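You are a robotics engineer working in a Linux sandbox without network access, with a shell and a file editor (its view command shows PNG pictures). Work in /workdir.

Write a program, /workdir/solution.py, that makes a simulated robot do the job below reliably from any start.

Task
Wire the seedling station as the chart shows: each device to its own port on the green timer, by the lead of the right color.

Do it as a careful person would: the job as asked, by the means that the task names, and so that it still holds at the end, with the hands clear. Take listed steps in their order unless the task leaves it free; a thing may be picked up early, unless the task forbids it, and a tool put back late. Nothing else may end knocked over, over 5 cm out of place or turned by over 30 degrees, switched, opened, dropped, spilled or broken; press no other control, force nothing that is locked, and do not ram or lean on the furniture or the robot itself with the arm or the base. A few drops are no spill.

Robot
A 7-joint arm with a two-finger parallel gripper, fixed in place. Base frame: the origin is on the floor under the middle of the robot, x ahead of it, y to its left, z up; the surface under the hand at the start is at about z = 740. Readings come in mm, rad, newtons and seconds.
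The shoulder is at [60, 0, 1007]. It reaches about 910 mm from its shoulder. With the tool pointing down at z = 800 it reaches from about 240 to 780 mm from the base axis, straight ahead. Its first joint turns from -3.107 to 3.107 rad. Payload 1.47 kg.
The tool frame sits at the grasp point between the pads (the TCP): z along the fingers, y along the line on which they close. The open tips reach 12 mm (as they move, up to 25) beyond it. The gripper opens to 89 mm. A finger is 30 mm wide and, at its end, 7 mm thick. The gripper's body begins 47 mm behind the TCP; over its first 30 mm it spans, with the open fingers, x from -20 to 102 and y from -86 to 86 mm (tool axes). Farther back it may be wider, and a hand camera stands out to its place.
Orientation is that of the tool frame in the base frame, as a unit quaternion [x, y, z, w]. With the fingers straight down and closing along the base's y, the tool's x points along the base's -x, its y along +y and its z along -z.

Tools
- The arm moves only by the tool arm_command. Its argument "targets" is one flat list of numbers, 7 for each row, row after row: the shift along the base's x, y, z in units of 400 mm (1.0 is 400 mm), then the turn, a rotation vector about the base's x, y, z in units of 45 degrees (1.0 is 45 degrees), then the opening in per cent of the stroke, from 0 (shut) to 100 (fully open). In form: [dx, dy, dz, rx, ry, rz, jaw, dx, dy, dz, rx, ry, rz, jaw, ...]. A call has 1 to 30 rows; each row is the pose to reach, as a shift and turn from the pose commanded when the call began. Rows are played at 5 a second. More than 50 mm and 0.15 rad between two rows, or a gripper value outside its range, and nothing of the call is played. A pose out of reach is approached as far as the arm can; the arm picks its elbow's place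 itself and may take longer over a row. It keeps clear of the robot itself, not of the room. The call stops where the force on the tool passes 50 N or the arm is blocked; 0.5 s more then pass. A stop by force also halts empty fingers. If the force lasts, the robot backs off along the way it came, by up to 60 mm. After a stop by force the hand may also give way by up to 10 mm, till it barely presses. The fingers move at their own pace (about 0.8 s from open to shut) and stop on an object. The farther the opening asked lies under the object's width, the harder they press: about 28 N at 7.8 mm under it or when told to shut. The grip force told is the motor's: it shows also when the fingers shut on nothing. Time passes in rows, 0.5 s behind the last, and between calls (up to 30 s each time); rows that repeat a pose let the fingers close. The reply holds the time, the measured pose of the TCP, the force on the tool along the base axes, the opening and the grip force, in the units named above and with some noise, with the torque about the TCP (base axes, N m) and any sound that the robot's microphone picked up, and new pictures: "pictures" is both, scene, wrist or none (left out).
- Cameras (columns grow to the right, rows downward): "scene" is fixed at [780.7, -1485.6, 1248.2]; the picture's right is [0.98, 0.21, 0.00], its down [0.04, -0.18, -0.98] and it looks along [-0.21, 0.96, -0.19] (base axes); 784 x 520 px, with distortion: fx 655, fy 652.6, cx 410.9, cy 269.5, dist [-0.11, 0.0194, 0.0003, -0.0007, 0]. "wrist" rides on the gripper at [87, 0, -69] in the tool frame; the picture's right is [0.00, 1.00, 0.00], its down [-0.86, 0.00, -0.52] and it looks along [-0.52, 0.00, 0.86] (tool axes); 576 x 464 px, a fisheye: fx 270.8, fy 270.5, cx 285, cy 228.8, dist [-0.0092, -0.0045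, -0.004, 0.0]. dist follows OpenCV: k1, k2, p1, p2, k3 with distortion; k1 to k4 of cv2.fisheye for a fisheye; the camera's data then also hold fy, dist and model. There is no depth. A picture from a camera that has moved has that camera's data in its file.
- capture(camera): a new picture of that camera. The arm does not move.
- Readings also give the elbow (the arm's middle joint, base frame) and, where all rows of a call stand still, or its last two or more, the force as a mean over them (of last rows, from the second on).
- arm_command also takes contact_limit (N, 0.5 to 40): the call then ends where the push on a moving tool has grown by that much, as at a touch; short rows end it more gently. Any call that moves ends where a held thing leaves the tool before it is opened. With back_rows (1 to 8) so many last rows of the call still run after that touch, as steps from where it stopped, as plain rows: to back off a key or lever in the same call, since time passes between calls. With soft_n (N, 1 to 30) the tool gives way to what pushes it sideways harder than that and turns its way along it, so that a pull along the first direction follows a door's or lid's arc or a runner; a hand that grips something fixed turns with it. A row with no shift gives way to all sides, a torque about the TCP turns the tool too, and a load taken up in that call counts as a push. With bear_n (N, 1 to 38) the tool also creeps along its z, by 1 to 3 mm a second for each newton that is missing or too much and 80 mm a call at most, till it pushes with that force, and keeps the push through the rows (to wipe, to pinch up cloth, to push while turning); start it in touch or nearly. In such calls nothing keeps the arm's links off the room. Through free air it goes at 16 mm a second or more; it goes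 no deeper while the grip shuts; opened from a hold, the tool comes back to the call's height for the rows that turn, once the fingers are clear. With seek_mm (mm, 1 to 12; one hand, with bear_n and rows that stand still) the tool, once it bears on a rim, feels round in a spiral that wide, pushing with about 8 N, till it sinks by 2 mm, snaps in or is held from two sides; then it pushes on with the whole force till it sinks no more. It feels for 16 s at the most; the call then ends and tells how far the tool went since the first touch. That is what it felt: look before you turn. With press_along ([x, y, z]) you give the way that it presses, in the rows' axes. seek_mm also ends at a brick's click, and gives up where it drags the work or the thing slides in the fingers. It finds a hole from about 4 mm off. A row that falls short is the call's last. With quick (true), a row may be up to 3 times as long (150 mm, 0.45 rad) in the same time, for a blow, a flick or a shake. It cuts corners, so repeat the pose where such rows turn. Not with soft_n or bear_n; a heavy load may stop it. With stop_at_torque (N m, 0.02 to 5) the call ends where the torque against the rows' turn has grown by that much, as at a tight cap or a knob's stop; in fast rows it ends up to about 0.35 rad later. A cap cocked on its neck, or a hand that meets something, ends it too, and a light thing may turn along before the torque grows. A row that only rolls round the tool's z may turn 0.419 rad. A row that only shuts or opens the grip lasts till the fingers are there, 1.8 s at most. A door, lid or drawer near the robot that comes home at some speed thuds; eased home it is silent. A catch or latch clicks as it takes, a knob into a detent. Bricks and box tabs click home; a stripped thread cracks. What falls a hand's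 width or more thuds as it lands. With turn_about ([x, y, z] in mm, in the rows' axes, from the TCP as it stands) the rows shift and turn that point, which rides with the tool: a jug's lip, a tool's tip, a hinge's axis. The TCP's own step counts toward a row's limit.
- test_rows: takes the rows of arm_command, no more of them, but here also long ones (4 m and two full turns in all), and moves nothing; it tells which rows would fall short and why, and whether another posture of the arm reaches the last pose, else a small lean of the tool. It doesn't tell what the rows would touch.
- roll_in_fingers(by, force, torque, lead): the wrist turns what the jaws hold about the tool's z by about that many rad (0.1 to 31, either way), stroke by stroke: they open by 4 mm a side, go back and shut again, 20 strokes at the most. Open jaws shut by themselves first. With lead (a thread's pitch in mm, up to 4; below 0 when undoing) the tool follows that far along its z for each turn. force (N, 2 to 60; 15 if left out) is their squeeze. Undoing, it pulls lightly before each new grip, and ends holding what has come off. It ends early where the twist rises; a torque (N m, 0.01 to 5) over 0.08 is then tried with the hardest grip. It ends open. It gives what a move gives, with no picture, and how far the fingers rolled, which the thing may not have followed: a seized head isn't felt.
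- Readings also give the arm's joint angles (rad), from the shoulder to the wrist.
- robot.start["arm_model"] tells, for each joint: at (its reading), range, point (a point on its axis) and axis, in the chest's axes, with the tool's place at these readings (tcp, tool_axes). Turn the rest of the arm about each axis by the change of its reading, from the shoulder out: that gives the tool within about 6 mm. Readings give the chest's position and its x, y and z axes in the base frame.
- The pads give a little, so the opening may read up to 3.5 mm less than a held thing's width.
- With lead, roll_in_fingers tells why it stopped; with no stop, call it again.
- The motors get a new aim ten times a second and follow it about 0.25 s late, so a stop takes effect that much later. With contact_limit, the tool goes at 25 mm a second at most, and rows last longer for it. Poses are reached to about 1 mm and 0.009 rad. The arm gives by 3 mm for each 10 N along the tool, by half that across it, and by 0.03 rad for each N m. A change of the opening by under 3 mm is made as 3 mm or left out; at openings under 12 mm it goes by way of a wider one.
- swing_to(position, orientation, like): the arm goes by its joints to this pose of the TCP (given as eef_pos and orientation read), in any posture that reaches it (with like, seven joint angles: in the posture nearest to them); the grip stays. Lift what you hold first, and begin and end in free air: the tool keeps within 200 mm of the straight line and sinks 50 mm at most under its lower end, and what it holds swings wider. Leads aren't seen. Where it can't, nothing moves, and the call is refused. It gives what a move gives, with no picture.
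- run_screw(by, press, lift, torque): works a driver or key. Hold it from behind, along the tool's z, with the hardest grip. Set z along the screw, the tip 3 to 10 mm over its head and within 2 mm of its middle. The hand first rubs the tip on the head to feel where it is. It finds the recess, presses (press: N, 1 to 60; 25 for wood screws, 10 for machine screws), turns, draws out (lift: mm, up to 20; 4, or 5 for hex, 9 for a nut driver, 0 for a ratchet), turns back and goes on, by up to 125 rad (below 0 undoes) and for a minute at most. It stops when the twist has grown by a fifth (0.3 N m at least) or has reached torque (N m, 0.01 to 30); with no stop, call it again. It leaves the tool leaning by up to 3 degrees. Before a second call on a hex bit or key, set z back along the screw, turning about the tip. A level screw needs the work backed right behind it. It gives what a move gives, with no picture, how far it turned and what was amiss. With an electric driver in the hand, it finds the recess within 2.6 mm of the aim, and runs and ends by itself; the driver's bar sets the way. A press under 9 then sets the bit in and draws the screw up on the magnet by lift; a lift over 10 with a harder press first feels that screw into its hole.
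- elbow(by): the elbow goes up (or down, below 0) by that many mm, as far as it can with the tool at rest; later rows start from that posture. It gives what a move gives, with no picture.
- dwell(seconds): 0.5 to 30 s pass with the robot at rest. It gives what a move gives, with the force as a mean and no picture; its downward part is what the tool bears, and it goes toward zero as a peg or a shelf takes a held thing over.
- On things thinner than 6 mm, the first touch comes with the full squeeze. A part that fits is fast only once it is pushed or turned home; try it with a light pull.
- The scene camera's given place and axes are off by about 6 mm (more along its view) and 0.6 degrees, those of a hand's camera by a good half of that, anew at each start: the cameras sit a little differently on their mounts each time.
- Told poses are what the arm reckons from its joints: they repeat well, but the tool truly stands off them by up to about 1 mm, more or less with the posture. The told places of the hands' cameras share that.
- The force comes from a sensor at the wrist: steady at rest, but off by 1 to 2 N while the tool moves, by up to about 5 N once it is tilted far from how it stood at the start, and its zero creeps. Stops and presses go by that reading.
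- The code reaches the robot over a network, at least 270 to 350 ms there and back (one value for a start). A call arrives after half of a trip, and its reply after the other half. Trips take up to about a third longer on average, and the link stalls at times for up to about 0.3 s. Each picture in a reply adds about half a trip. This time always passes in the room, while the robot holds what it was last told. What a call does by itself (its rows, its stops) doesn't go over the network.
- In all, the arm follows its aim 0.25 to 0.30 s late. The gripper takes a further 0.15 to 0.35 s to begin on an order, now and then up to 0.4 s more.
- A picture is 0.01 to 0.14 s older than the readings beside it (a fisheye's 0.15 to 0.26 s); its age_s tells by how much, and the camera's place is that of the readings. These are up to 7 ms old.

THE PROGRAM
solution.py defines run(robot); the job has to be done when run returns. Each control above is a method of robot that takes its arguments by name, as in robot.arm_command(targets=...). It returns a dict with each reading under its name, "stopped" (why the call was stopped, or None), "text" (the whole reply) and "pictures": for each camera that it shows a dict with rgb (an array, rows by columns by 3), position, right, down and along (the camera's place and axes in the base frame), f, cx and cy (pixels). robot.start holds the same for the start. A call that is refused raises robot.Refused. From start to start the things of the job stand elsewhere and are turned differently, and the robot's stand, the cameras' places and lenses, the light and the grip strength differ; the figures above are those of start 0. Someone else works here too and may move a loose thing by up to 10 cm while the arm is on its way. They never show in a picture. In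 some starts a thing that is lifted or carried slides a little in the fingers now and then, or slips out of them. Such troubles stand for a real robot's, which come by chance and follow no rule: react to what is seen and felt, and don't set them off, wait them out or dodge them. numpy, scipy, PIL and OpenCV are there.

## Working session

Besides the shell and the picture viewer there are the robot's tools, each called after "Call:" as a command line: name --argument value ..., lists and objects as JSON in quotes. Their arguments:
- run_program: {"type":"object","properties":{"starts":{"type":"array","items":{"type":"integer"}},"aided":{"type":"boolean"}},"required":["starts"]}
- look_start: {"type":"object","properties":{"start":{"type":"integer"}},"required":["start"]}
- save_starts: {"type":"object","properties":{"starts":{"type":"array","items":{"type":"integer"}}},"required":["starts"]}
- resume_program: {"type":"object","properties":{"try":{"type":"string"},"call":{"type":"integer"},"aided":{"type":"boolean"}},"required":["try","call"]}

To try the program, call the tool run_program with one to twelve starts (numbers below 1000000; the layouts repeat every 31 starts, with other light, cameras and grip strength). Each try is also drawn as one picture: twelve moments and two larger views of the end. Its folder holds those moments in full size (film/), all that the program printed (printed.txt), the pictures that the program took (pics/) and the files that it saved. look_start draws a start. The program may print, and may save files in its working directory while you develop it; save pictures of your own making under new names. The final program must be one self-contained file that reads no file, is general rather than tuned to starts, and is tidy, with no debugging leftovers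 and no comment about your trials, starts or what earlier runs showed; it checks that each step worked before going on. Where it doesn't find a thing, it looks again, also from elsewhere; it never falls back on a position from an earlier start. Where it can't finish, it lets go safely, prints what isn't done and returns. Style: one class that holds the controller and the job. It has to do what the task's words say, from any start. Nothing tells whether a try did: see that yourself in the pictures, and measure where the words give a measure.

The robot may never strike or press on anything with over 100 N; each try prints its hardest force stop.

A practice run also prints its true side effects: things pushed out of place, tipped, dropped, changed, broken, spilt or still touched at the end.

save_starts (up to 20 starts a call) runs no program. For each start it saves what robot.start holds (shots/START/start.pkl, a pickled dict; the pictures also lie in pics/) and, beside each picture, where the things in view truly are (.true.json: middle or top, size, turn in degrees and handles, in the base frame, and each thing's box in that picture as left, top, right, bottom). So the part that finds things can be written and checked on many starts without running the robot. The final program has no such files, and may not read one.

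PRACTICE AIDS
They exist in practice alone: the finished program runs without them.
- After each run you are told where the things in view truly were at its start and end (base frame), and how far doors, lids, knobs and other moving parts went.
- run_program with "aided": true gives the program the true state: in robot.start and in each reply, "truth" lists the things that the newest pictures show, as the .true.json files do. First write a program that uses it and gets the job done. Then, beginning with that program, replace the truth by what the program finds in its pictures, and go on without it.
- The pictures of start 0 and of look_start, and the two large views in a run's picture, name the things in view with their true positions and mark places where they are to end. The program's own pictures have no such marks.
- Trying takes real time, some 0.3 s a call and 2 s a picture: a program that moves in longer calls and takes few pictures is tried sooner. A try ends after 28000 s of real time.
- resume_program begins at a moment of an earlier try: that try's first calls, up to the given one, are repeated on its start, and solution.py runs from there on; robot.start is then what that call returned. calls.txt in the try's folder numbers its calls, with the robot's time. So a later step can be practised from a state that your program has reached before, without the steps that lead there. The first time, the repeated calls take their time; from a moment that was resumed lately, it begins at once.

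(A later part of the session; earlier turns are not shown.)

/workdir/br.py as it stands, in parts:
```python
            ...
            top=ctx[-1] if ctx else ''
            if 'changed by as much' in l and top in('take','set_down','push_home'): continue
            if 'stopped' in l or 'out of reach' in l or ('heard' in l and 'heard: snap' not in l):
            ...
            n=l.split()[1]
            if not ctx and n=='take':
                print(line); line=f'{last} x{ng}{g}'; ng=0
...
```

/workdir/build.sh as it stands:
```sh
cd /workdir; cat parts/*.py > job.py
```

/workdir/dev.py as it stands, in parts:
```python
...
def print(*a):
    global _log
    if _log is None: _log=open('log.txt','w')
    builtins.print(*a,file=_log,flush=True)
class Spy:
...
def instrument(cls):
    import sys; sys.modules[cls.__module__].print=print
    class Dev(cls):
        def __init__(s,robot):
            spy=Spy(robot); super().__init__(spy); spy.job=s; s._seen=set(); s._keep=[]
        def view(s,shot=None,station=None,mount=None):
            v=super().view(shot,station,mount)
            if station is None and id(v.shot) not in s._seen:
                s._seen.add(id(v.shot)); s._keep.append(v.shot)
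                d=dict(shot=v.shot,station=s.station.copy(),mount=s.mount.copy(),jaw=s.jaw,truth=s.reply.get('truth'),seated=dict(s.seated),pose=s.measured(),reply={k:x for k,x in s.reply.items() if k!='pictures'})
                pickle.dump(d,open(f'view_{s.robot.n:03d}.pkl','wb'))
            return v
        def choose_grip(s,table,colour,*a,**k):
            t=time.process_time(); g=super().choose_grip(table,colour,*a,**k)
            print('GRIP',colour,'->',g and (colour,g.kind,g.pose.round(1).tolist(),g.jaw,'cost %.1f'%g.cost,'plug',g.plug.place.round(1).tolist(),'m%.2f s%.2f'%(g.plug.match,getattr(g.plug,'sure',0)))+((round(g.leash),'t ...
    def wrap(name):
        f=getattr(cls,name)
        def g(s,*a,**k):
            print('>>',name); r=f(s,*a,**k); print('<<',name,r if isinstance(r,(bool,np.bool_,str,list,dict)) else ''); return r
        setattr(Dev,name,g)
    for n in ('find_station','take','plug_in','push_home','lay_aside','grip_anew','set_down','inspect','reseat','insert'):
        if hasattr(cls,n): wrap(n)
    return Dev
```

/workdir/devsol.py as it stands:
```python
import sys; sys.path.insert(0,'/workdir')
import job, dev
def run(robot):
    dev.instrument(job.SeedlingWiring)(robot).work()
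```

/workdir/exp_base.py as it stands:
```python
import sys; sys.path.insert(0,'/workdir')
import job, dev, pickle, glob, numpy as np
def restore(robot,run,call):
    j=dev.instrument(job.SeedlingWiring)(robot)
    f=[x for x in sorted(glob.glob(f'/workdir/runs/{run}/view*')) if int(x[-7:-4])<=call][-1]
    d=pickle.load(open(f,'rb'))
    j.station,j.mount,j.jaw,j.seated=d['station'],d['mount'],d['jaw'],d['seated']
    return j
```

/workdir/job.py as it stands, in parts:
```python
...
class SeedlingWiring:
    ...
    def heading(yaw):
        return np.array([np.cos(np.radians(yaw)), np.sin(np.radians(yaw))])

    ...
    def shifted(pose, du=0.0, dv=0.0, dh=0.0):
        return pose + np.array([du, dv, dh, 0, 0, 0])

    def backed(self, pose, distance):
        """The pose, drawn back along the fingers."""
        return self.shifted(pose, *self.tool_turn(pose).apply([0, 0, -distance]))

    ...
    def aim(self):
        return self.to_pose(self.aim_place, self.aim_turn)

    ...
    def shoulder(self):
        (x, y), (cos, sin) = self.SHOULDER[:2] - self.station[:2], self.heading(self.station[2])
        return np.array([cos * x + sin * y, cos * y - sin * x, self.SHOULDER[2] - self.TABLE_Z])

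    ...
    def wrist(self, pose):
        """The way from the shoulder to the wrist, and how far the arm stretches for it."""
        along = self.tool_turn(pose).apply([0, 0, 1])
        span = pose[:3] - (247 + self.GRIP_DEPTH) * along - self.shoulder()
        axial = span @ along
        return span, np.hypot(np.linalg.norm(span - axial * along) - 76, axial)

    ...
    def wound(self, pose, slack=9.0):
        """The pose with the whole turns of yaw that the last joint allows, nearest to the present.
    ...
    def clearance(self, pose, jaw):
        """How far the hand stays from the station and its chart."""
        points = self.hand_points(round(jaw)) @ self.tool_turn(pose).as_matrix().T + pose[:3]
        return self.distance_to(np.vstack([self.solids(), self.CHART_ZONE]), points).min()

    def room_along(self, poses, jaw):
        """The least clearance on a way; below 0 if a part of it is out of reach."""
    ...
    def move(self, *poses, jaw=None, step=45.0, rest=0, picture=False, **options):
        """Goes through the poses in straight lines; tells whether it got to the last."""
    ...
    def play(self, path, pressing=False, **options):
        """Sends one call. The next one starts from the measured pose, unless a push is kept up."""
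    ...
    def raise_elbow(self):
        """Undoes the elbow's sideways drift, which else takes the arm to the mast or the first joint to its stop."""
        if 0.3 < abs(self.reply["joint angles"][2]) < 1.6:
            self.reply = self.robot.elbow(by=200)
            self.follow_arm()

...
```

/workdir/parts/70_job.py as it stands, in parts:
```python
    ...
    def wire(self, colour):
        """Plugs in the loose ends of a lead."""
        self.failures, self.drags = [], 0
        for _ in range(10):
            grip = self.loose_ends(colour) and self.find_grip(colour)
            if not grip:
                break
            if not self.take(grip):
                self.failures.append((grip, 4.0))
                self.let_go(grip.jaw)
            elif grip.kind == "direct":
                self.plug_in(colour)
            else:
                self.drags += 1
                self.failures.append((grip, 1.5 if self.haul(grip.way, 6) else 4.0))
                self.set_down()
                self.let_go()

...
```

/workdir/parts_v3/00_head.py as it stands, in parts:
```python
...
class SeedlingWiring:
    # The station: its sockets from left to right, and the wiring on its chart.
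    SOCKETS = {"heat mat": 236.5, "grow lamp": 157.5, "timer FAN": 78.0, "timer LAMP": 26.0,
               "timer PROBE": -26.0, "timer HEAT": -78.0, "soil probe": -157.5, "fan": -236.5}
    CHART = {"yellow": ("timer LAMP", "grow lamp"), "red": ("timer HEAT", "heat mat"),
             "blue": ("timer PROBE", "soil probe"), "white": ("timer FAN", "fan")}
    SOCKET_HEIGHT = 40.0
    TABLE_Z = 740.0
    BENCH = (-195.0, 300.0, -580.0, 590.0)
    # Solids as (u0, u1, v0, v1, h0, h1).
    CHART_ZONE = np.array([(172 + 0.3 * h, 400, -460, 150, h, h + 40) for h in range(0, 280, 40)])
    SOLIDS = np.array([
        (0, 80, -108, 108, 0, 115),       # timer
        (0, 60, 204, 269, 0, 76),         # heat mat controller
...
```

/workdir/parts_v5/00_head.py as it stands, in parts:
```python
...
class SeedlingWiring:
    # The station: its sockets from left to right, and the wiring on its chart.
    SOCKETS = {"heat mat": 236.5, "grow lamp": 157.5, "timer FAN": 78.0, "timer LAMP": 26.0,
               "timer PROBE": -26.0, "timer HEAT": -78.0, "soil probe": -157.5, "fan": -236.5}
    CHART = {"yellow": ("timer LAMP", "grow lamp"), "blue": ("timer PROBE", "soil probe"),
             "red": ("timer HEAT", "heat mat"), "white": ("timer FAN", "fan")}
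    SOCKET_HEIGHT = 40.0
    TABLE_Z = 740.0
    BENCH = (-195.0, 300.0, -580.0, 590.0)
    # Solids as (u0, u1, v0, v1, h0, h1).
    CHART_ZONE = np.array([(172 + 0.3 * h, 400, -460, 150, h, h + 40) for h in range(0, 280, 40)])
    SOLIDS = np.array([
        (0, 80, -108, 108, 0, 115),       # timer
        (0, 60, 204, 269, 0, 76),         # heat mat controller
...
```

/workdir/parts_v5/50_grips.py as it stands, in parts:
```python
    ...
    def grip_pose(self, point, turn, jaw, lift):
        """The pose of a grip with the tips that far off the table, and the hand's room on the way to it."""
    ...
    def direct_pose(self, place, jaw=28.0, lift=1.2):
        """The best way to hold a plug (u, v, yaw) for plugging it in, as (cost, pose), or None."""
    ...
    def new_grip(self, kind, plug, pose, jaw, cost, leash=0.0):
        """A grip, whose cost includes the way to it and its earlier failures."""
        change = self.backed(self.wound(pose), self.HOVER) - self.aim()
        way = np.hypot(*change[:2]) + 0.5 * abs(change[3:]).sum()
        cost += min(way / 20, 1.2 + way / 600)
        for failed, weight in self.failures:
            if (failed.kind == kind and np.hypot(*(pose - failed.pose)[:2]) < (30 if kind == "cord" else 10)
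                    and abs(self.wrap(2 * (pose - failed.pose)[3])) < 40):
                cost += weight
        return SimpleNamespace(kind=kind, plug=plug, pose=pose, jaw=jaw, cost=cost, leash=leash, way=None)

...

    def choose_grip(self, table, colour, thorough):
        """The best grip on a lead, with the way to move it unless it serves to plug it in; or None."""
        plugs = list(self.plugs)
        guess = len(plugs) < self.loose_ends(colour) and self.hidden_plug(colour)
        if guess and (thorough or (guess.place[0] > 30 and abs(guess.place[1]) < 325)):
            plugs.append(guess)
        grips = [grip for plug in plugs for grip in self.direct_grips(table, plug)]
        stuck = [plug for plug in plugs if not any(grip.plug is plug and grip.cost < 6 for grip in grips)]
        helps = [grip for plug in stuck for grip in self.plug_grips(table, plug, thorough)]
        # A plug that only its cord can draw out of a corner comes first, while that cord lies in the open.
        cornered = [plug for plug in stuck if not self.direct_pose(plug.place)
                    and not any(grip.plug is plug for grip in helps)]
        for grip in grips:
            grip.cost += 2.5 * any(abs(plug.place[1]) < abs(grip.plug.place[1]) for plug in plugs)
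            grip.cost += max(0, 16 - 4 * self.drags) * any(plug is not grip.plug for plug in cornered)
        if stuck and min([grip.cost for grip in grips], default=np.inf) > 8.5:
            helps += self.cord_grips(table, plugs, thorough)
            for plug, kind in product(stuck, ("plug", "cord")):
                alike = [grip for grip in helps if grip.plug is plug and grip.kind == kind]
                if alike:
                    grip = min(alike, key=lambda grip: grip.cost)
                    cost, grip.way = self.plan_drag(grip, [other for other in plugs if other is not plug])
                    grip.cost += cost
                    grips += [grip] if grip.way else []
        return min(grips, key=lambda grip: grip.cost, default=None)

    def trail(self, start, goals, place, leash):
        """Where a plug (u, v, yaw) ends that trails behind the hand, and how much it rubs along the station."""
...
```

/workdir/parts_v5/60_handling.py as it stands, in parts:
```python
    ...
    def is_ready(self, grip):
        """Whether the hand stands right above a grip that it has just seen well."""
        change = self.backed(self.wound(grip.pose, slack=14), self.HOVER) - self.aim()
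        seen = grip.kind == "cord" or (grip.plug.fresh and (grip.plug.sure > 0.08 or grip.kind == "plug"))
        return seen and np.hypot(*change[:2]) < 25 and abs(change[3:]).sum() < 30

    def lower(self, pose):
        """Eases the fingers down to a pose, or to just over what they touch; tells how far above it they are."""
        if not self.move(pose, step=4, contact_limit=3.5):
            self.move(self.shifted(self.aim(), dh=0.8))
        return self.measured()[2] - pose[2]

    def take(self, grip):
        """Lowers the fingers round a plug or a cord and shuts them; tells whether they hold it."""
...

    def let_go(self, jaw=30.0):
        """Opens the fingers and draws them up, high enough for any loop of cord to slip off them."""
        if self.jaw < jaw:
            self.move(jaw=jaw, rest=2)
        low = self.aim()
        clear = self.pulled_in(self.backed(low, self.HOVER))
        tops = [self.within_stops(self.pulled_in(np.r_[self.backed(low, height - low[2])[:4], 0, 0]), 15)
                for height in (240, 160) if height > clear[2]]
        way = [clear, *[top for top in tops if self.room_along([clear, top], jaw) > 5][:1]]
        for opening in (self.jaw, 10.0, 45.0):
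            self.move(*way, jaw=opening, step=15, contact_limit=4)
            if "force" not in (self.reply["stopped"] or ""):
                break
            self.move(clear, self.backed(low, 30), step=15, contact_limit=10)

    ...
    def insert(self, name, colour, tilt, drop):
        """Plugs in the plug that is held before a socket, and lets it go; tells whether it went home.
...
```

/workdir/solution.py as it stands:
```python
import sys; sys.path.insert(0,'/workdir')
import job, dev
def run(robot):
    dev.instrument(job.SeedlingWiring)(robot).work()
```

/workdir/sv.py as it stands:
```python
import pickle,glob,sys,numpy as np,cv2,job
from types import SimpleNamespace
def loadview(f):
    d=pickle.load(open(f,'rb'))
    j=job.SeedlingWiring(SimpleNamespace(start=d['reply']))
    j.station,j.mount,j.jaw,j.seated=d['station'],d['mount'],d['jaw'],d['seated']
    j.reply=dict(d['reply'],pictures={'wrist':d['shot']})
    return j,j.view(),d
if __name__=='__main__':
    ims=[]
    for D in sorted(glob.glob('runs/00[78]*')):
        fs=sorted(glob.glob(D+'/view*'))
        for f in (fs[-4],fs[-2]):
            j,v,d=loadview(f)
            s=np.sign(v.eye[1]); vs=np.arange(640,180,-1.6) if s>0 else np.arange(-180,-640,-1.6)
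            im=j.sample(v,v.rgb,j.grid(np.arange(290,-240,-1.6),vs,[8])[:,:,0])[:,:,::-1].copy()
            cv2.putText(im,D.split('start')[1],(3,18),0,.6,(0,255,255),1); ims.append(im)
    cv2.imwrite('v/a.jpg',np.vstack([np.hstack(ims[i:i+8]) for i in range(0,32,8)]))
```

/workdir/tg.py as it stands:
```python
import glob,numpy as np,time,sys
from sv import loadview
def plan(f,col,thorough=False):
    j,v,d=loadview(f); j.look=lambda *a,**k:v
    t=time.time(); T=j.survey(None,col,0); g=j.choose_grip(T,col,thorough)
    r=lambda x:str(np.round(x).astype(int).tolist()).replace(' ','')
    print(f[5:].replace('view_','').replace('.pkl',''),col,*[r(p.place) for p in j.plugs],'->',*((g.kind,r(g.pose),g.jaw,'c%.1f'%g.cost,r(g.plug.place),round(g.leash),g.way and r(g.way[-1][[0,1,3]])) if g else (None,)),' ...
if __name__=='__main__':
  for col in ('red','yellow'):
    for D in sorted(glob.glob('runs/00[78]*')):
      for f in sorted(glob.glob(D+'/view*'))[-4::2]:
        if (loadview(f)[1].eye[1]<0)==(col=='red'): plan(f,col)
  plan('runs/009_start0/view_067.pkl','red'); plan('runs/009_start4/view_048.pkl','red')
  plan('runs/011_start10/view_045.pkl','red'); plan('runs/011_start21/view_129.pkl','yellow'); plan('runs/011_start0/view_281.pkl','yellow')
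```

View /workdir/v/a.jpg

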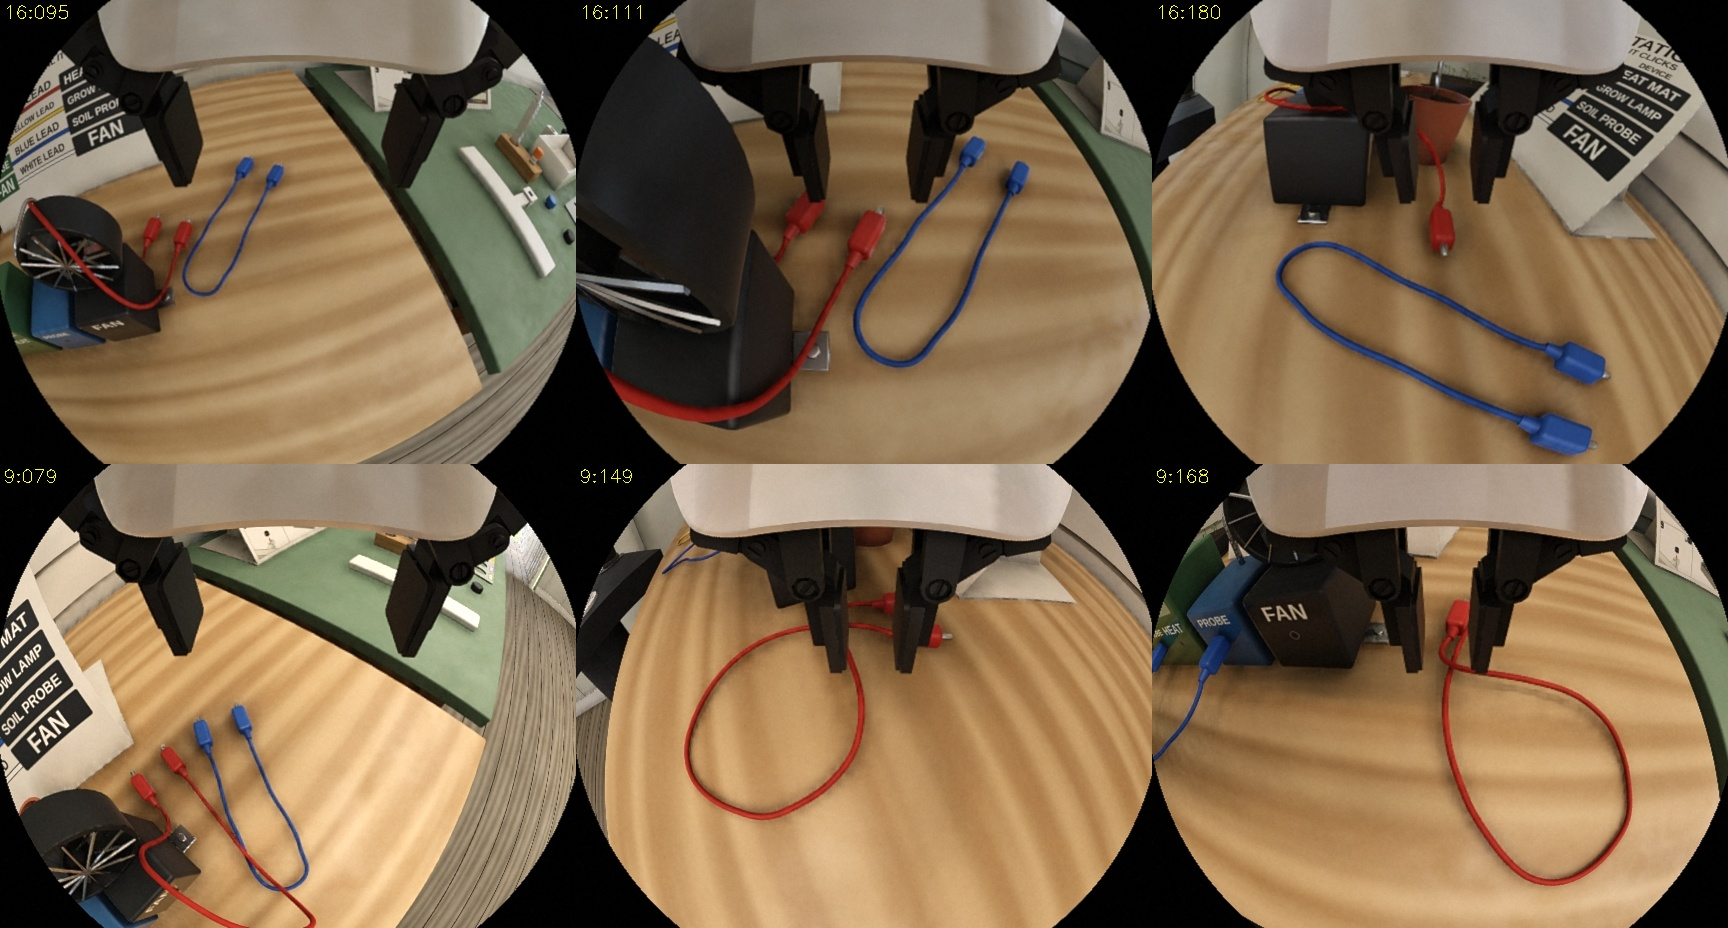

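```bash
cd /workdir && python - <<'EOF'
p='parts/00_head.py'; s=open(p).read()
s=s.replace('''    CHART = {"yellow": ("timer LAMP", "grow lamp"), "blue": ("timer PROBE", "soil probe"),
             "red": ("timer HEAT", "heat mat"), "white": ("timer FAN", "fan")}''','''    CHART = {"yellow": ("timer LAMP", "grow lamp"), "red": ("timer HEAT", "heat mat"),
             "blue": ("timer PROBE", "soil probe"), "white": ("timer FAN", "fan")}''')
open(p,'w').write(s)
p='parts/50_grips.py'; s=open(p).read()
s=s.replace('''            if (failed.kind == kind and np.hypot(*(pose - failed.pose)[:2]) < (30 if kind == "cord" else 10)
                    and abs(self.wrap(2 * (pose - failed.pose)[3])) < 40):
                cost += weight
''','''            apart, askew = np.hypot(*(pose - failed.pose)[:2]), abs(self.wrap(2 * (pose - failed.pose)[3])) / 2
            if failed.kind == kind and (apart < 35 if kind == "cord" else apart < 12 and askew < 20):
                cost += weight
''')
s=s.replace('''    def choose_grip(self''','''    def rakes(self, plug, others):
        """Ways to slide a plug out of a corner, with the shut fingers slanting down on its top."""
        for turn, roll in product(range(0, 360, 30), (25, -25, 40, -40)) if plug.match > 0.6 else ():
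            outward = self.heading(plug.place[2] + turn - np.sign(roll) * 90)
            pose, room = self.grip_pose(plug.place[:2] - 6 * outward, (plug.place[2] + turn, 0, roll), 0.0,
                                        self.PLUG_WIDTH)
            for length in (50, 80) if room > 4 else ():
                goal, end = self.shifted(pose, *length * outward), plug.place + np.r_[length * outward, 0]
                if (end[0] > self.BENCH[0] + 60 and all(np.hypot(*(end - other.place)[:2]) > 45 for other in others)
                        and self.room_along([pose, goal], 0.0) > 4):
                    cost = 8 + abs(self.wrap(2 * turn)) / 90 + 12 / room + length / 100
                    grip = self.new_grip("rake", plug, pose, 0.0, cost + 3 * (not self.direct_pose(end)))
                    grip.way = [goal]
                    yield grip

    def choose_grip(self''')
s=s.replace('''                    grips += [grip] if grip.way else []
''','''                    grips += [grip] if grip.way else []
            for plug in stuck:
                grips += self.rakes(plug, [other for other in plugs if other is not plug])
''')
open(p,'w').write(s)
p='parts/60_handling.py'; s=open(p).read()
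s=s.replace('''grip.kind == "plug"))
        return seen''','''grip.kind != "direct"))
        return seen''')
s=s.replace('''    def let_go(self''','''    def rake(self, grip):
        """Sets the shut fingers on a plug and slides it along; tells whether they went all the way."""
        pose = self.wound(grip.pose, slack=14)
        self.raise_elbow()
        landed = (self.move(self.backed(pose, self.HOVER - 10), self.backed(pose, 16), jaw=0, rest=1)
                  and self.lower(self.shifted(pose, dh=-4)) < 12)
        return landed and self.move(self.aim() + grip.way[0] - grip.pose, step=8, bear_n=3, press_along=[0, 0, -1])

    def let_go(self''')
open(p,'w').write(s)
p='parts/70_job.py'; s=open(p).read()
s=s.replace('''            if not self.take(grip):
''','''            if grip.kind == "rake":
                self.failures.append((grip, 2.0 if self.rake(grip) else 4.0))
                self.let_go(0.0)
            elif not self.take(grip):
''')
open(p,'w').write(s)
s=open('dev.py').read().replace("'find_station','take',","'find_station','take','rake',"); open('dev.py','w').write(s)
s=open('br.py').read().replace("n=='take'","n in('take','rake')").replace("top in('take',","top in('take','rake',"); open('br.py','w').write(s)
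open('solution.py','w').write('''import sys; sys.path.insert(0,'/workdir')
from exp_base import *
def run(robot):
    j=restore(robot,'015_start12',190)
    print('<< find_station',file=open('log0.txt','w')); dev.print('<< find_station')
    j.wire('red')
''')
EOF
sh build.sh; python - <<'EOF'
from tg import plan
plan('runs/015_start12/view_190.pkl','red'); plan('runs/012_start16/view_180.pkl','red'); plan('runs/015_start28/view_266.pkl','white')
EOF
```

```text
015_start12/190 red [69,-306,348] -> None 0.9s
012_start16/180 red [137,-301,265] -> plug [136,-319,17,445,24,-18] 26.0 c10.9 [137,-301,265] 0 [-100,-300,85] 0.8s
015_start28/266 white [-49,260,61] [-28,246,52] -> rake [-44,257,24,61,0,-40] 0.0 c11.6 [-49,260,61] 0 [-88,282,61] 1.2s
```

Call:
resume_program --try "015_start12" --call 190 --aided true

```text
start 12: the program ran to its end; ended at 1220 s after 205 calls; force stops 0; side effects: none; picture: runs/016_start12/film.png
truly, at the start (base frame, mm): red lead middle [650.0, 46.0, 742.0]; red plug middle [711.0, 174.0, 748.0], turned -16.0 degrees; red plug middle [757.0, 161.0, 748.0], turned -16.0 degrees; yellow lead middle [205.0, 558.0, 742.0]; yellow plug middle [264.0, 651.0, 748.0], turned -37.0 degrees; yellow plug middle [302.0, 623.0, 748.0], turned -37.0 degrees; blue lead middle [670.0, -22.0, 743.0]; blue plug middle [735.0, 71.0, 748.0], turned -47.0 degrees; blue plug middle [768.0, 36.0, 748.0], turned -47.0 degrees; white lead middle [110.0, 573.0, 742.0]; white plug middle [146.0, 722.0, 748.0], turned -23.0 degrees; white plug middle [190.0, 703.0, 748.0], turned -23.0 degrees
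truly, at the end (base frame, mm): red lead middle [492.0, 214.0, 747.0]; red plug middle [696.0, 164.0, 748.0], turned -58.0 degrees; red plug middle [475.0, 266.0, 779.0], turned -45.0 degrees; yellow lead middle [352.0, 347.0, 758.0]; yellow plug middle [309.0, 432.0, 780.0], turned -45.0 degrees; yellow plug middle [401.0, 339.0, 780.0], turned -45.0 degrees; blue lead middle [412.0, 232.0, 758.0]; blue plug middle [530.0, 210.0, 779.0], turned -48.0 degrees; blue plug middle [438.0, 302.0, 779.0], turned -44.0 degrees; white lead middle [110.0, 573.0, 742.0]; white plug middle [146.0, 722.0, 748.0], turned -23.0 degrees; white plug middle [190.0, 703.0, 748.0], turned -23.0 degrees
```

```bash
cd /workdir; python br.py runs/016_start12 | cut -c1-200 | head -5; python - <<'EOF'
import numpy as np
from sv import loadview
from itertools import product
j,v,d=loadview('runs/015_start12/view_190.pkl')
place=np.array([69,-306,348.])
print(j.shoulder().round())
for turn,roll in product((0,30,150,180,210,330),(25,-25,40,-40)):
    out=j.heading(place[2]+turn-np.sign(roll)*90)
    if out[1]>0: continue
    pose,room=j.grip_pose(place[:2]-6*out,(place[2]+turn,0,roll),0.,16)
    print(turn,roll,pose.round(),round(room,1),[round(j.wrist(j.backed(pose,k))[1]) for k in (0,60)],[round(j.clearance(j.backed(pose,k),0)) for k in (0,30,60)])
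EOF
```

```text
== runs/016_start12

#21 x12 (red,cord,[-98,-20,4,8,0,0],22,c23.2p[68,-305,348],m0.84 s0.37,406,to,[-100,-125,21])  take=False
#42 x10 (red,cord,[-120,-58,4,277,0,0],22,c27.3p[68,-306,346],m0.84 s0.38,372,to,[-100,0,269])  take=False
#66 x12 (red,cord,[-99,-19,4,7,0,0],22,c29.8p[69,-305,347],m0.83 s0.38,401,to,[-100,-50,10])  take=False
[-497.   27.  267.]
0 25 [  70. -300.   23.  348.    0.   25.] 0.0 [624, 639] [0, 2, 14]
0 40 [  70. -300.   24.  348.    0.   40.] 0.0 [655, 677] [9, 27, 42]
30 25 [  67. -300.   23.  378.    0.   25.] 0.0 [669, 694] [2, 6, 18]
30 40 [  67. -300.   24.  378.    0.   40.] 0.0 [725, 759] [12, 30, 34]
150 -25 [  73. -302.   23.  498.    0.  -25.] 0.0 [568, 570] [0, 0, 6]
150 -40 [  73. -302.   24.  498.    0.  -40.] 0.5 [569, 572] [0, 16, 29]
180 -25 [  70. -300.   23.  528.    0.  -25.] 0.0 [624, 639] [0, 2, 14]
180 -40 [  70. -300.   24.  528.    0.  -40.] 0.0 [655, 677] [9, 27, 41]
210 -25 [  67. -300.   23.  558.    0.  -25.] 0.0 [669, 694] [2, 6, 13]
210 -40 [  67. -300.   24.  558.    0.  -40.] 0.0 [725, 759] [0, 0, 0]
330 25 [  73. -302.   23.  678.    0.   25.] 0.0 [568, 570] [0, 0, 6]
330 40 [  73. -302.   24.  678.    0.   40.] 0.5 [569, 572] [0, 16, 29]
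```

```bash
cd /workdir && python - <<'EOF'
p='parts/50_grips.py'; s=open(p).read()
s=s.replace("product(range(0, 360, 30), (25, -25, 40, -40))","product(range(0, 360, 10), (30, -30, 45, -45))")
open(p,'w').write(s)
EOF
sh build.sh; python - <<'EOF'
from tg import plan
plan('runs/015_start12/view_190.pkl','red'); plan('runs/012_start16/view_180.pkl','red'); plan('runs/015_start28/view_266.pkl','white')
EOF
```

```text
015_start12/190 red [69,-306,348] -> rake [72,-301,24,688,0,45] 0.0 c11.9 [69,-306,348] 0 [30,-369,688] 0.9s
012_start16/180 red [137,-301,265] -> plug [136,-319,17,445,24,-18] 26.0 c10.9 [137,-301,265] 0 [-100,-300,85] 0.8s
015_start28/266 white [-49,260,61] [-28,246,52] -> rake [-45,256,24,411,0,-45] 0.0 c11.6 [-49,260,61] 0 [-83,288,411] 1.3s
```

Call:
resume_program --try "015_start12" --call 190 --aided true

```text
start 12: the program ran to its end; ended at 647 s after 67 calls; force stops 0; side effects: none; picture: runs/017_start12/film.png
truly, at the start (base frame, mm): red lead middle [650.0, 46.0, 742.0]; red plug middle [711.0, 174.0, 748.0], turned -16.0 degrees; red plug middle [757.0, 161.0, 748.0], turned -16.0 degrees; yellow lead middle [205.0, 558.0, 742.0]; yellow plug middle [264.0, 651.0, 748.0], turned -37.0 degrees; yellow plug middle [302.0, 623.0, 748.0], turned -37.0 degrees; blue lead middle [670.0, -22.0, 743.0]; blue plug middle [735.0, 71.0, 748.0], turned -47.0 degrees; blue plug middle [768.0, 36.0, 748.0], turned -47.0 degrees; white lead middle [110.0, 573.0, 742.0]; white plug middle [146.0, 722.0, 748.0], turned -23.0 degrees; white plug middle [190.0, 703.0, 748.0], turned -23.0 degrees
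truly, at the end (base frame, mm): red lead middle [336.0, 327.0, 755.0]; red plug middle [252.0, 488.0, 780.0], turned -45.0 degrees; red plug middle [475.0, 266.0, 780.0], turned -45.0 degrees; yellow lead middle [350.0, 347.0, 758.0]; yellow plug middle [309.0, 432.0, 780.0], turned -45.0 degrees; yellow plug middle [401.0, 339.0, 780.0], turned -45.0 degrees; blue lead middle [410.0, 236.0, 766.0]; blue plug middle [530.0, 210.0, 780.0], turned -48.0 degrees; blue plug middle [438.0, 302.0, 780.0], turned -44.0 degrees; white lead middle [110.0, 573.0, 742.0]; white plug middle [146.0, 722.0, 748.0], turned -23.0 degrees; white plug middle [190.0, 703.0, 748.0], turned -23.0 degrees; seedling flat middle [483.0, 719.0, 779.0], turned -45.0 degrees
```

```bash
cd /workdir; python br.py runs/017_start12 | cut -c1-260 | head -12; grep -A9 -m1 ">> rake" runs/017_start12/log.txt | cut -c1-220
```

```text
== runs/017_start12

#2 x2 (red,rake,[73,-302,24,686,0,45],0,c10.5p[69,-307,346],m0.84 s0.20,0,to,[29,-370,687])  rake=True
#10 x2 (red,rake,[65,-311,24,665,0,45],0,c10.5p[60,-315,335],m0.82 s0.19,0,to,[1,-358,666])  rake=True
#19 x2 (redp[49,-322,14,329,-6,24],26,c8.5p[49,-322,329],m0.84 s0.33,0,to,[0,-375,-31]) 
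#32 x2 (red,direct,[-8,-371,9,323,15,0],32,c0.5p[-4,-374,323],m0.83 s0.21)  plug_in=True (+0 looks, #67)
>> rake
  #3 arm_ t=474.9 at=[66.7, -312.0, 35.0, -33.3, 0.1, 45.0] F=[0.1, -0.3, -0.4] w=0.0 q137=-0.1,0.1,2.6  
  #4 arm_ t=477.1 at=[72.7, -304.1, 23.0, -33.3, 0.1, 44.9] F=[0.1, -0.4, -0.2] w=0.0 q137=-0.0,0.1,2.6  stopped in row 5: the force on the tool changed by as much as was asked; the commanded pose now lies on the row's l
  #5 arm_ t=478.1 at=[71.6, -304.4, 23.9, -33.3, 0.1, 44.9] F=[0.1, -0.4, -0.4] w=0.0 q137=-0.0,0.1,2.6  
  #6 arm_ t=481.2 at=[27.9, -371.3, 12.0, -33.6, -0.4, 44.7] F=[0.1, -0.5, -0.3] w=0.0 q137=-0.1,0.0,2.6  
<< rake True
  #7 arm_ t=491.0 at=[-72.3, -490.7, 174.1, -33.5, -0.1, 0.2] F=[0.1, -0.4, -0.1] w=0.0 q137=0.1,-0.3,2.7  
  #8 arm_ t=492.5 at=[-3.9, -416.5, 190.3, -21.8, 0.2, -0.0] F=[-0.1, -0.7, -0.4] w=0.0 q137=0.2,-0.3,2.7  
  #9 arm_ t=494.7 at=[-3.1, -415.8, 190.5, -21.7, 0.2, -0.0] F=[0.2, -0.2, -0.3] w=88.8 q137=0.2,-0.2,2.7 PIC TRUE r[61,-315,8]/-24/90 r[-16,-79,39]/-0/92 y[-16,156,40]/-0/90 y[-16,25,40]/-0/90 b[-16,-157,40]/-2/91 b[-16
GRIP red -> ('red', 'rake', [65.1, -310.2, 24.1, 666.4, 0.0, 45.0], 0.0, 'cost 11.9', 'plug', [60.3, -313.8, 336.4], 'm0.80 s0.34', 0, 'to', [1.0, -358.0, 666.0]) cpu 0.4 [[60.0, -314.0, 336.0, 0.8]]
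```

```bash
cd /workdir && python - <<'EOF'
p='parts/60_handling.py'; s=open(p).read()
s=s.replace('''        return landed and self.move(self.aim() + grip.way[0] - grip.pose, step=8, bear_n=3, press_along=[0, 0, -1])
''','''        shares = np.linspace(-0.6, 1, 20).clip(0)
        path = [self.aim() + share * (grip.way[0] - grip.pose) for share in shares]
        return landed and self.play(path, bear_n=3, press_along=[0, 0, -1])
''')
open(p,'w').write(s)
EOF
sh build.sh
```

```text
(no output)
```

Call:
resume_program --try "015_start12" --call 190 --aided true

```text
start 12: the program ran to its end; ended at 622 s after 56 calls; force stops 0; side effects: none; picture: runs/018_start12/film.png
truly, at the start (base frame, mm): red lead middle [650.0, 46.0, 742.0]; red plug middle [711.0, 174.0, 748.0], turned -16.0 degrees; red plug middle [757.0, 161.0, 748.0], turned -16.0 degrees; yellow lead middle [205.0, 558.0, 742.0]; yellow plug middle [264.0, 651.0, 748.0], turned -37.0 degrees; yellow plug middle [302.0, 623.0, 748.0], turned -37.0 degrees; blue lead middle [670.0, -22.0, 743.0]; blue plug middle [735.0, 71.0, 748.0], turned -47.0 degrees; blue plug middle [768.0, 36.0, 748.0], turned -47.0 degrees; white lead middle [110.0, 573.0, 742.0]; white plug middle [146.0, 722.0, 748.0], turned -23.0 degrees; white plug middle [190.0, 703.0, 748.0], turned -23.0 degrees
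truly, at the end (base frame, mm): red lead middle [335.0, 327.0, 756.0]; red plug middle [252.0, 488.0, 779.0], turned -45.0 degrees; red plug middle [475.0, 266.0, 780.0], turned -45.0 degrees; yellow lead middle [350.0, 347.0, 758.0]; yellow plug middle [309.0, 432.0, 780.0], turned -45.0 degrees; yellow plug middle [401.0, 339.0, 780.0], turned -45.0 degrees; blue lead middle [410.0, 233.0, 766.0]; blue plug middle [530.0, 210.0, 780.0], turned -47.0 degrees; blue plug middle [438.0, 302.0, 780.0], turned -44.0 degrees; white lead middle [110.0, 573.0, 742.0]; white plug middle [146.0, 722.0, 748.0], turned -23.0 degrees; white plug middle [190.0, 703.0, 748.0], turned -23.0 degrees; seedling flat middle [483.0, 719.0, 779.0], turned -45.0 degrees
```

```bash
cd /workdir; python br.py runs/018_start12 | cut -c1-260 | head -12; grep -A5 ">> rake" runs/018_start12/log.txt | cut -c1-120
```

```text
== runs/018_start12

#2 x2 (red,rake,[72,-302,24,686,0,45],0,c10.5p[69,-307,346],m0.84 s0.20,0,to,[28,-369,687])  rake=True
#10 x2 (redp[76,-325,13,333,0,24],26,c9.6p[60,-317,333],m0.82 s0.32,0,to,[50,-400,-26]) 
#23 x2 (red,direct,[27,-388,9,328,15,0],32,c0.6p[32,-391,328],m0.83 s0.21)  plug_in=True (+0 looks, #56)
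>> rake
  #3 arm_ t=474.7 at=[66.1, -312.0, 35.4, -33.5, -0.1, 44.9] F=[0.1, -0.4, -0.7] w=0.0 q137=-0.1,0.1,2.6  
  #4 arm_ t=476.9 at=[71.6, -303.4, 23.2, -33.5, -0.1, 44.9] F=[0.6, -0.5, 0.2] w=0.0 q137=-0.0,0.1,2.6  stopped in row 
  #5 arm_ t=478.0 at=[71.4, -303.8, 23.2, -33.5, -0.1, 44.9] F=[0.1, -0.4, -0.4] w=0.0 q137=-0.0,0.1,2.6  
  #6 arm_ t=482.9 at=[26.9, -370.0, 12.9, -33.5, -0.1, 44.9] F=[0.5, -0.5, -0.6] w=0.0 q137=-0.1,0.0,2.6  
<< rake True
```

```bash
cd /workdir && python - <<'EOF'
p='parts/50_grips.py'; s=open(p).read()
a=s.index('    def rakes('); b=s.index('    def choose_grip(')
s=s[:a]+'''    def rakes(self, plug, others):
        """Ways to slide a plug out of a corner, with the shut fingers slanting down beyond it or onto its top."""
        for turn, roll in product(range(0, 360, 10), (30, -30, 45, -45)) if plug.match > 0.6 else ():
            askew = abs(self.wrap(2 * turn)) / 2
            if askew > 40:
                continue
            yaw = plug.place[2] + turn
            outward = self.heading(yaw - np.sign(roll) * 90)
            end = plug.place + np.r_[60 * outward, 0]
            if end[0] < self.BENCH[0] + 60 or any(np.hypot(*(end - other.place)[:2]) < 40 for other in others):
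                continue
            for beyond, lift in ((21 + askew / 5, 8), (14 + askew / 5, 13), (6, 16)):
                pose, room = self.grip_pose(plug.place[:2] - beyond * outward, (yaw, 0, roll), 0.0, lift)
                goal = self.shifted(pose, *70 * outward)
                if room > 3 and self.room_along([pose, goal], 0.0) > 3:
                    cost = 6 + lift / 4 + askew / 30 + 8 / room + 3 * (not self.direct_pose(end))
                    grip = self.new_grip("rake", plug, pose, 0.0, cost)
                    grip.way = [goal]
                    yield grip
                    break

'''+s[b:]
open(p,'w').write(s)
p='parts/60_handling.py'; s=open(p).read()
a=s.index('    def rake('); b=s.index('    def let_go(')
s=s[:a]+'''    def rake(self, grip):
        """Sets the shut fingers on a plug and slides it along; tells whether they went all the way."""
        pose = self.wound(grip.pose, slack=14)
        self.raise_elbow()
        landed = (self.move(self.backed(pose, self.HOVER - 10), self.shifted(pose, dh=14), jaw=0, rest=1)
                  and self.lower(self.shifted(pose, dh=-2)) < 12)
        sunk = self.shifted(self.aim(), dh=-1.5)
        return landed and self.move(sunk, sunk + grip.way[0] - grip.pose, step=8, contact_limit=15)

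'''+s[b:]
open(p,'w').write(s)
EOF
sh build.sh; python - <<'EOF'
from tg import plan
plan('runs/015_start12/view_190.pkl','red'); plan('runs/012_start16/view_180.pkl','red'); plan('runs/015_start28/view_266.pkl','white')
EOF
```

```text
015_start12/190 red [69,-306,348] -> rake [73,-301,24,678,0,45] 0.0 c13.5 [69,-306,348] 0 [26,-354,678] 0.9s
012_start16/180 red [137,-301,265] -> plug [136,-319,17,445,24,-18] 26.0 c10.9 [137,-301,265] 0 [-100,-300,85] 0.8s
015_start28/266 white [-49,260,61] [-28,246,52] -> rake [-44,257,24,61,0,-45] 0.0 c12.7 [-49,260,61] 0 [-105,292,61] 1.2s
```

Call:
resume_program --try "015_start12" --call 190 --aided true

```text
start 12: the program ran to its end; ended at 619 s after 57 calls; force stops 0; side effects: none; picture: runs/019_start12/film.png
truly, at the start (base frame, mm): red lead middle [650.0, 46.0, 742.0]; red plug middle [711.0, 174.0, 748.0], turned -16.0 degrees; red plug middle [757.0, 161.0, 748.0], turned -16.0 degrees; yellow lead middle [205.0, 558.0, 742.0]; yellow plug middle [264.0, 651.0, 748.0], turned -37.0 degrees; yellow plug middle [302.0, 623.0, 748.0], turned -37.0 degrees; blue lead middle [670.0, -22.0, 743.0]; blue plug middle [735.0, 71.0, 748.0], turned -47.0 degrees; blue plug middle [768.0, 36.0, 748.0], turned -47.0 degrees; white lead middle [110.0, 573.0, 742.0]; white plug middle [146.0, 722.0, 748.0], turned -23.0 degrees; white plug middle [190.0, 703.0, 748.0], turned -23.0 degrees
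truly, at the end (base frame, mm): red lead middle [334.0, 327.0, 754.0]; red plug middle [252.0, 489.0, 780.0], turned -45.0 degrees; red plug middle [475.0, 266.0, 780.0], turned -45.0 degrees; yellow lead middle [349.0, 348.0, 758.0]; yellow plug middle [309.0, 432.0, 780.0], turned -45.0 degrees; yellow plug middle [401.0, 339.0, 780.0], turned -45.0 degrees; blue lead middle [410.0, 235.0, 765.0]; blue plug middle [530.0, 210.0, 780.0], turned -47.0 degrees; blue plug middle [438.0, 302.0, 780.0], turned -44.0 degrees; white lead middle [110.0, 573.0, 742.0]; white plug middle [146.0, 722.0, 748.0], turned -23.0 degrees; white plug middle [190.0, 703.0, 748.0], turned -23.0 degrees; seedling flat middle [483.0, 719.0, 779.0], turned -45.0 degrees
```

```bash
cd /workdir; python br.py runs/019_start12 | cut -c1-260 | head -12; grep -A5 ">> rake" runs/019_start12/log.txt | cut -c1-120
```

```text
== runs/019_start12

#2 x2 (red,rake,[73,-302,24,677,0,45],0,c12.0p[69,-307,347],m0.85 s0.21,0,to,[26,-354,677])  rake=True
#9 x2 (redp[48,-324,13,327,0,24],26,c8.4p[48,-324,327],m0.83 s0.31,0,to,[0,-375,-33]) 
#22 x2 (red,direct,[-5,-371,9,321,15,0],32,c0.5p[-1,-375,321],m0.83 s0.21)  plug_in=True (+0 looks, #57)
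>> rake
  #3 arm_ t=475.2 at=[73.4, -302.3, 38.0, -42.7, -0.0, 44.9] F=[0.2, -0.5, -0.6] w=0.0 q137=-0.0,0.1,2.6  
  #4 arm_ t=476.8 at=[72.9, -303.4, 23.2, -42.7, -0.0, 44.9] F=[0.1, -0.6, 0.5] w=0.0 q137=-0.0,0.1,2.6  
  #5 arm_ t=480.7 at=[25.5, -354.9, 20.5, -42.9, 0.0, 45.1] F=[0.4, -0.3, -0.5] w=0.0 q137=-0.1,0.0,2.6  
<< rake True
  #6 arm_ t=490.3 at=[-80.2, -468.4, 176.8, -34.8, 0.0, 0.1] F=[0.1, 0.1, -0.4] w=0.0 q137=0.1,-0.3,2.8  
```

```bash
cd /workdir && cp devsol.py solution.py; cp -r parts parts_v6; cat > res.py <<'EOF'
import sys,re,glob
# last TRUE line per run + call count
for d in sys.argv[1:]:
    L=open(d+'/log.txt').read()
    print(d[5:],'calls',re.findall(r'#(\d+) ',L)[-1],'takes',L.count('>> take'),'rakes',L.count('>> rake'),'looks',L.count('GRIP'),'pops',L.count('pop'),'thud',L.count('thud'),'NOTDONE' if 'Not done' in L else '')
EOF
```

```text
(no output)
```

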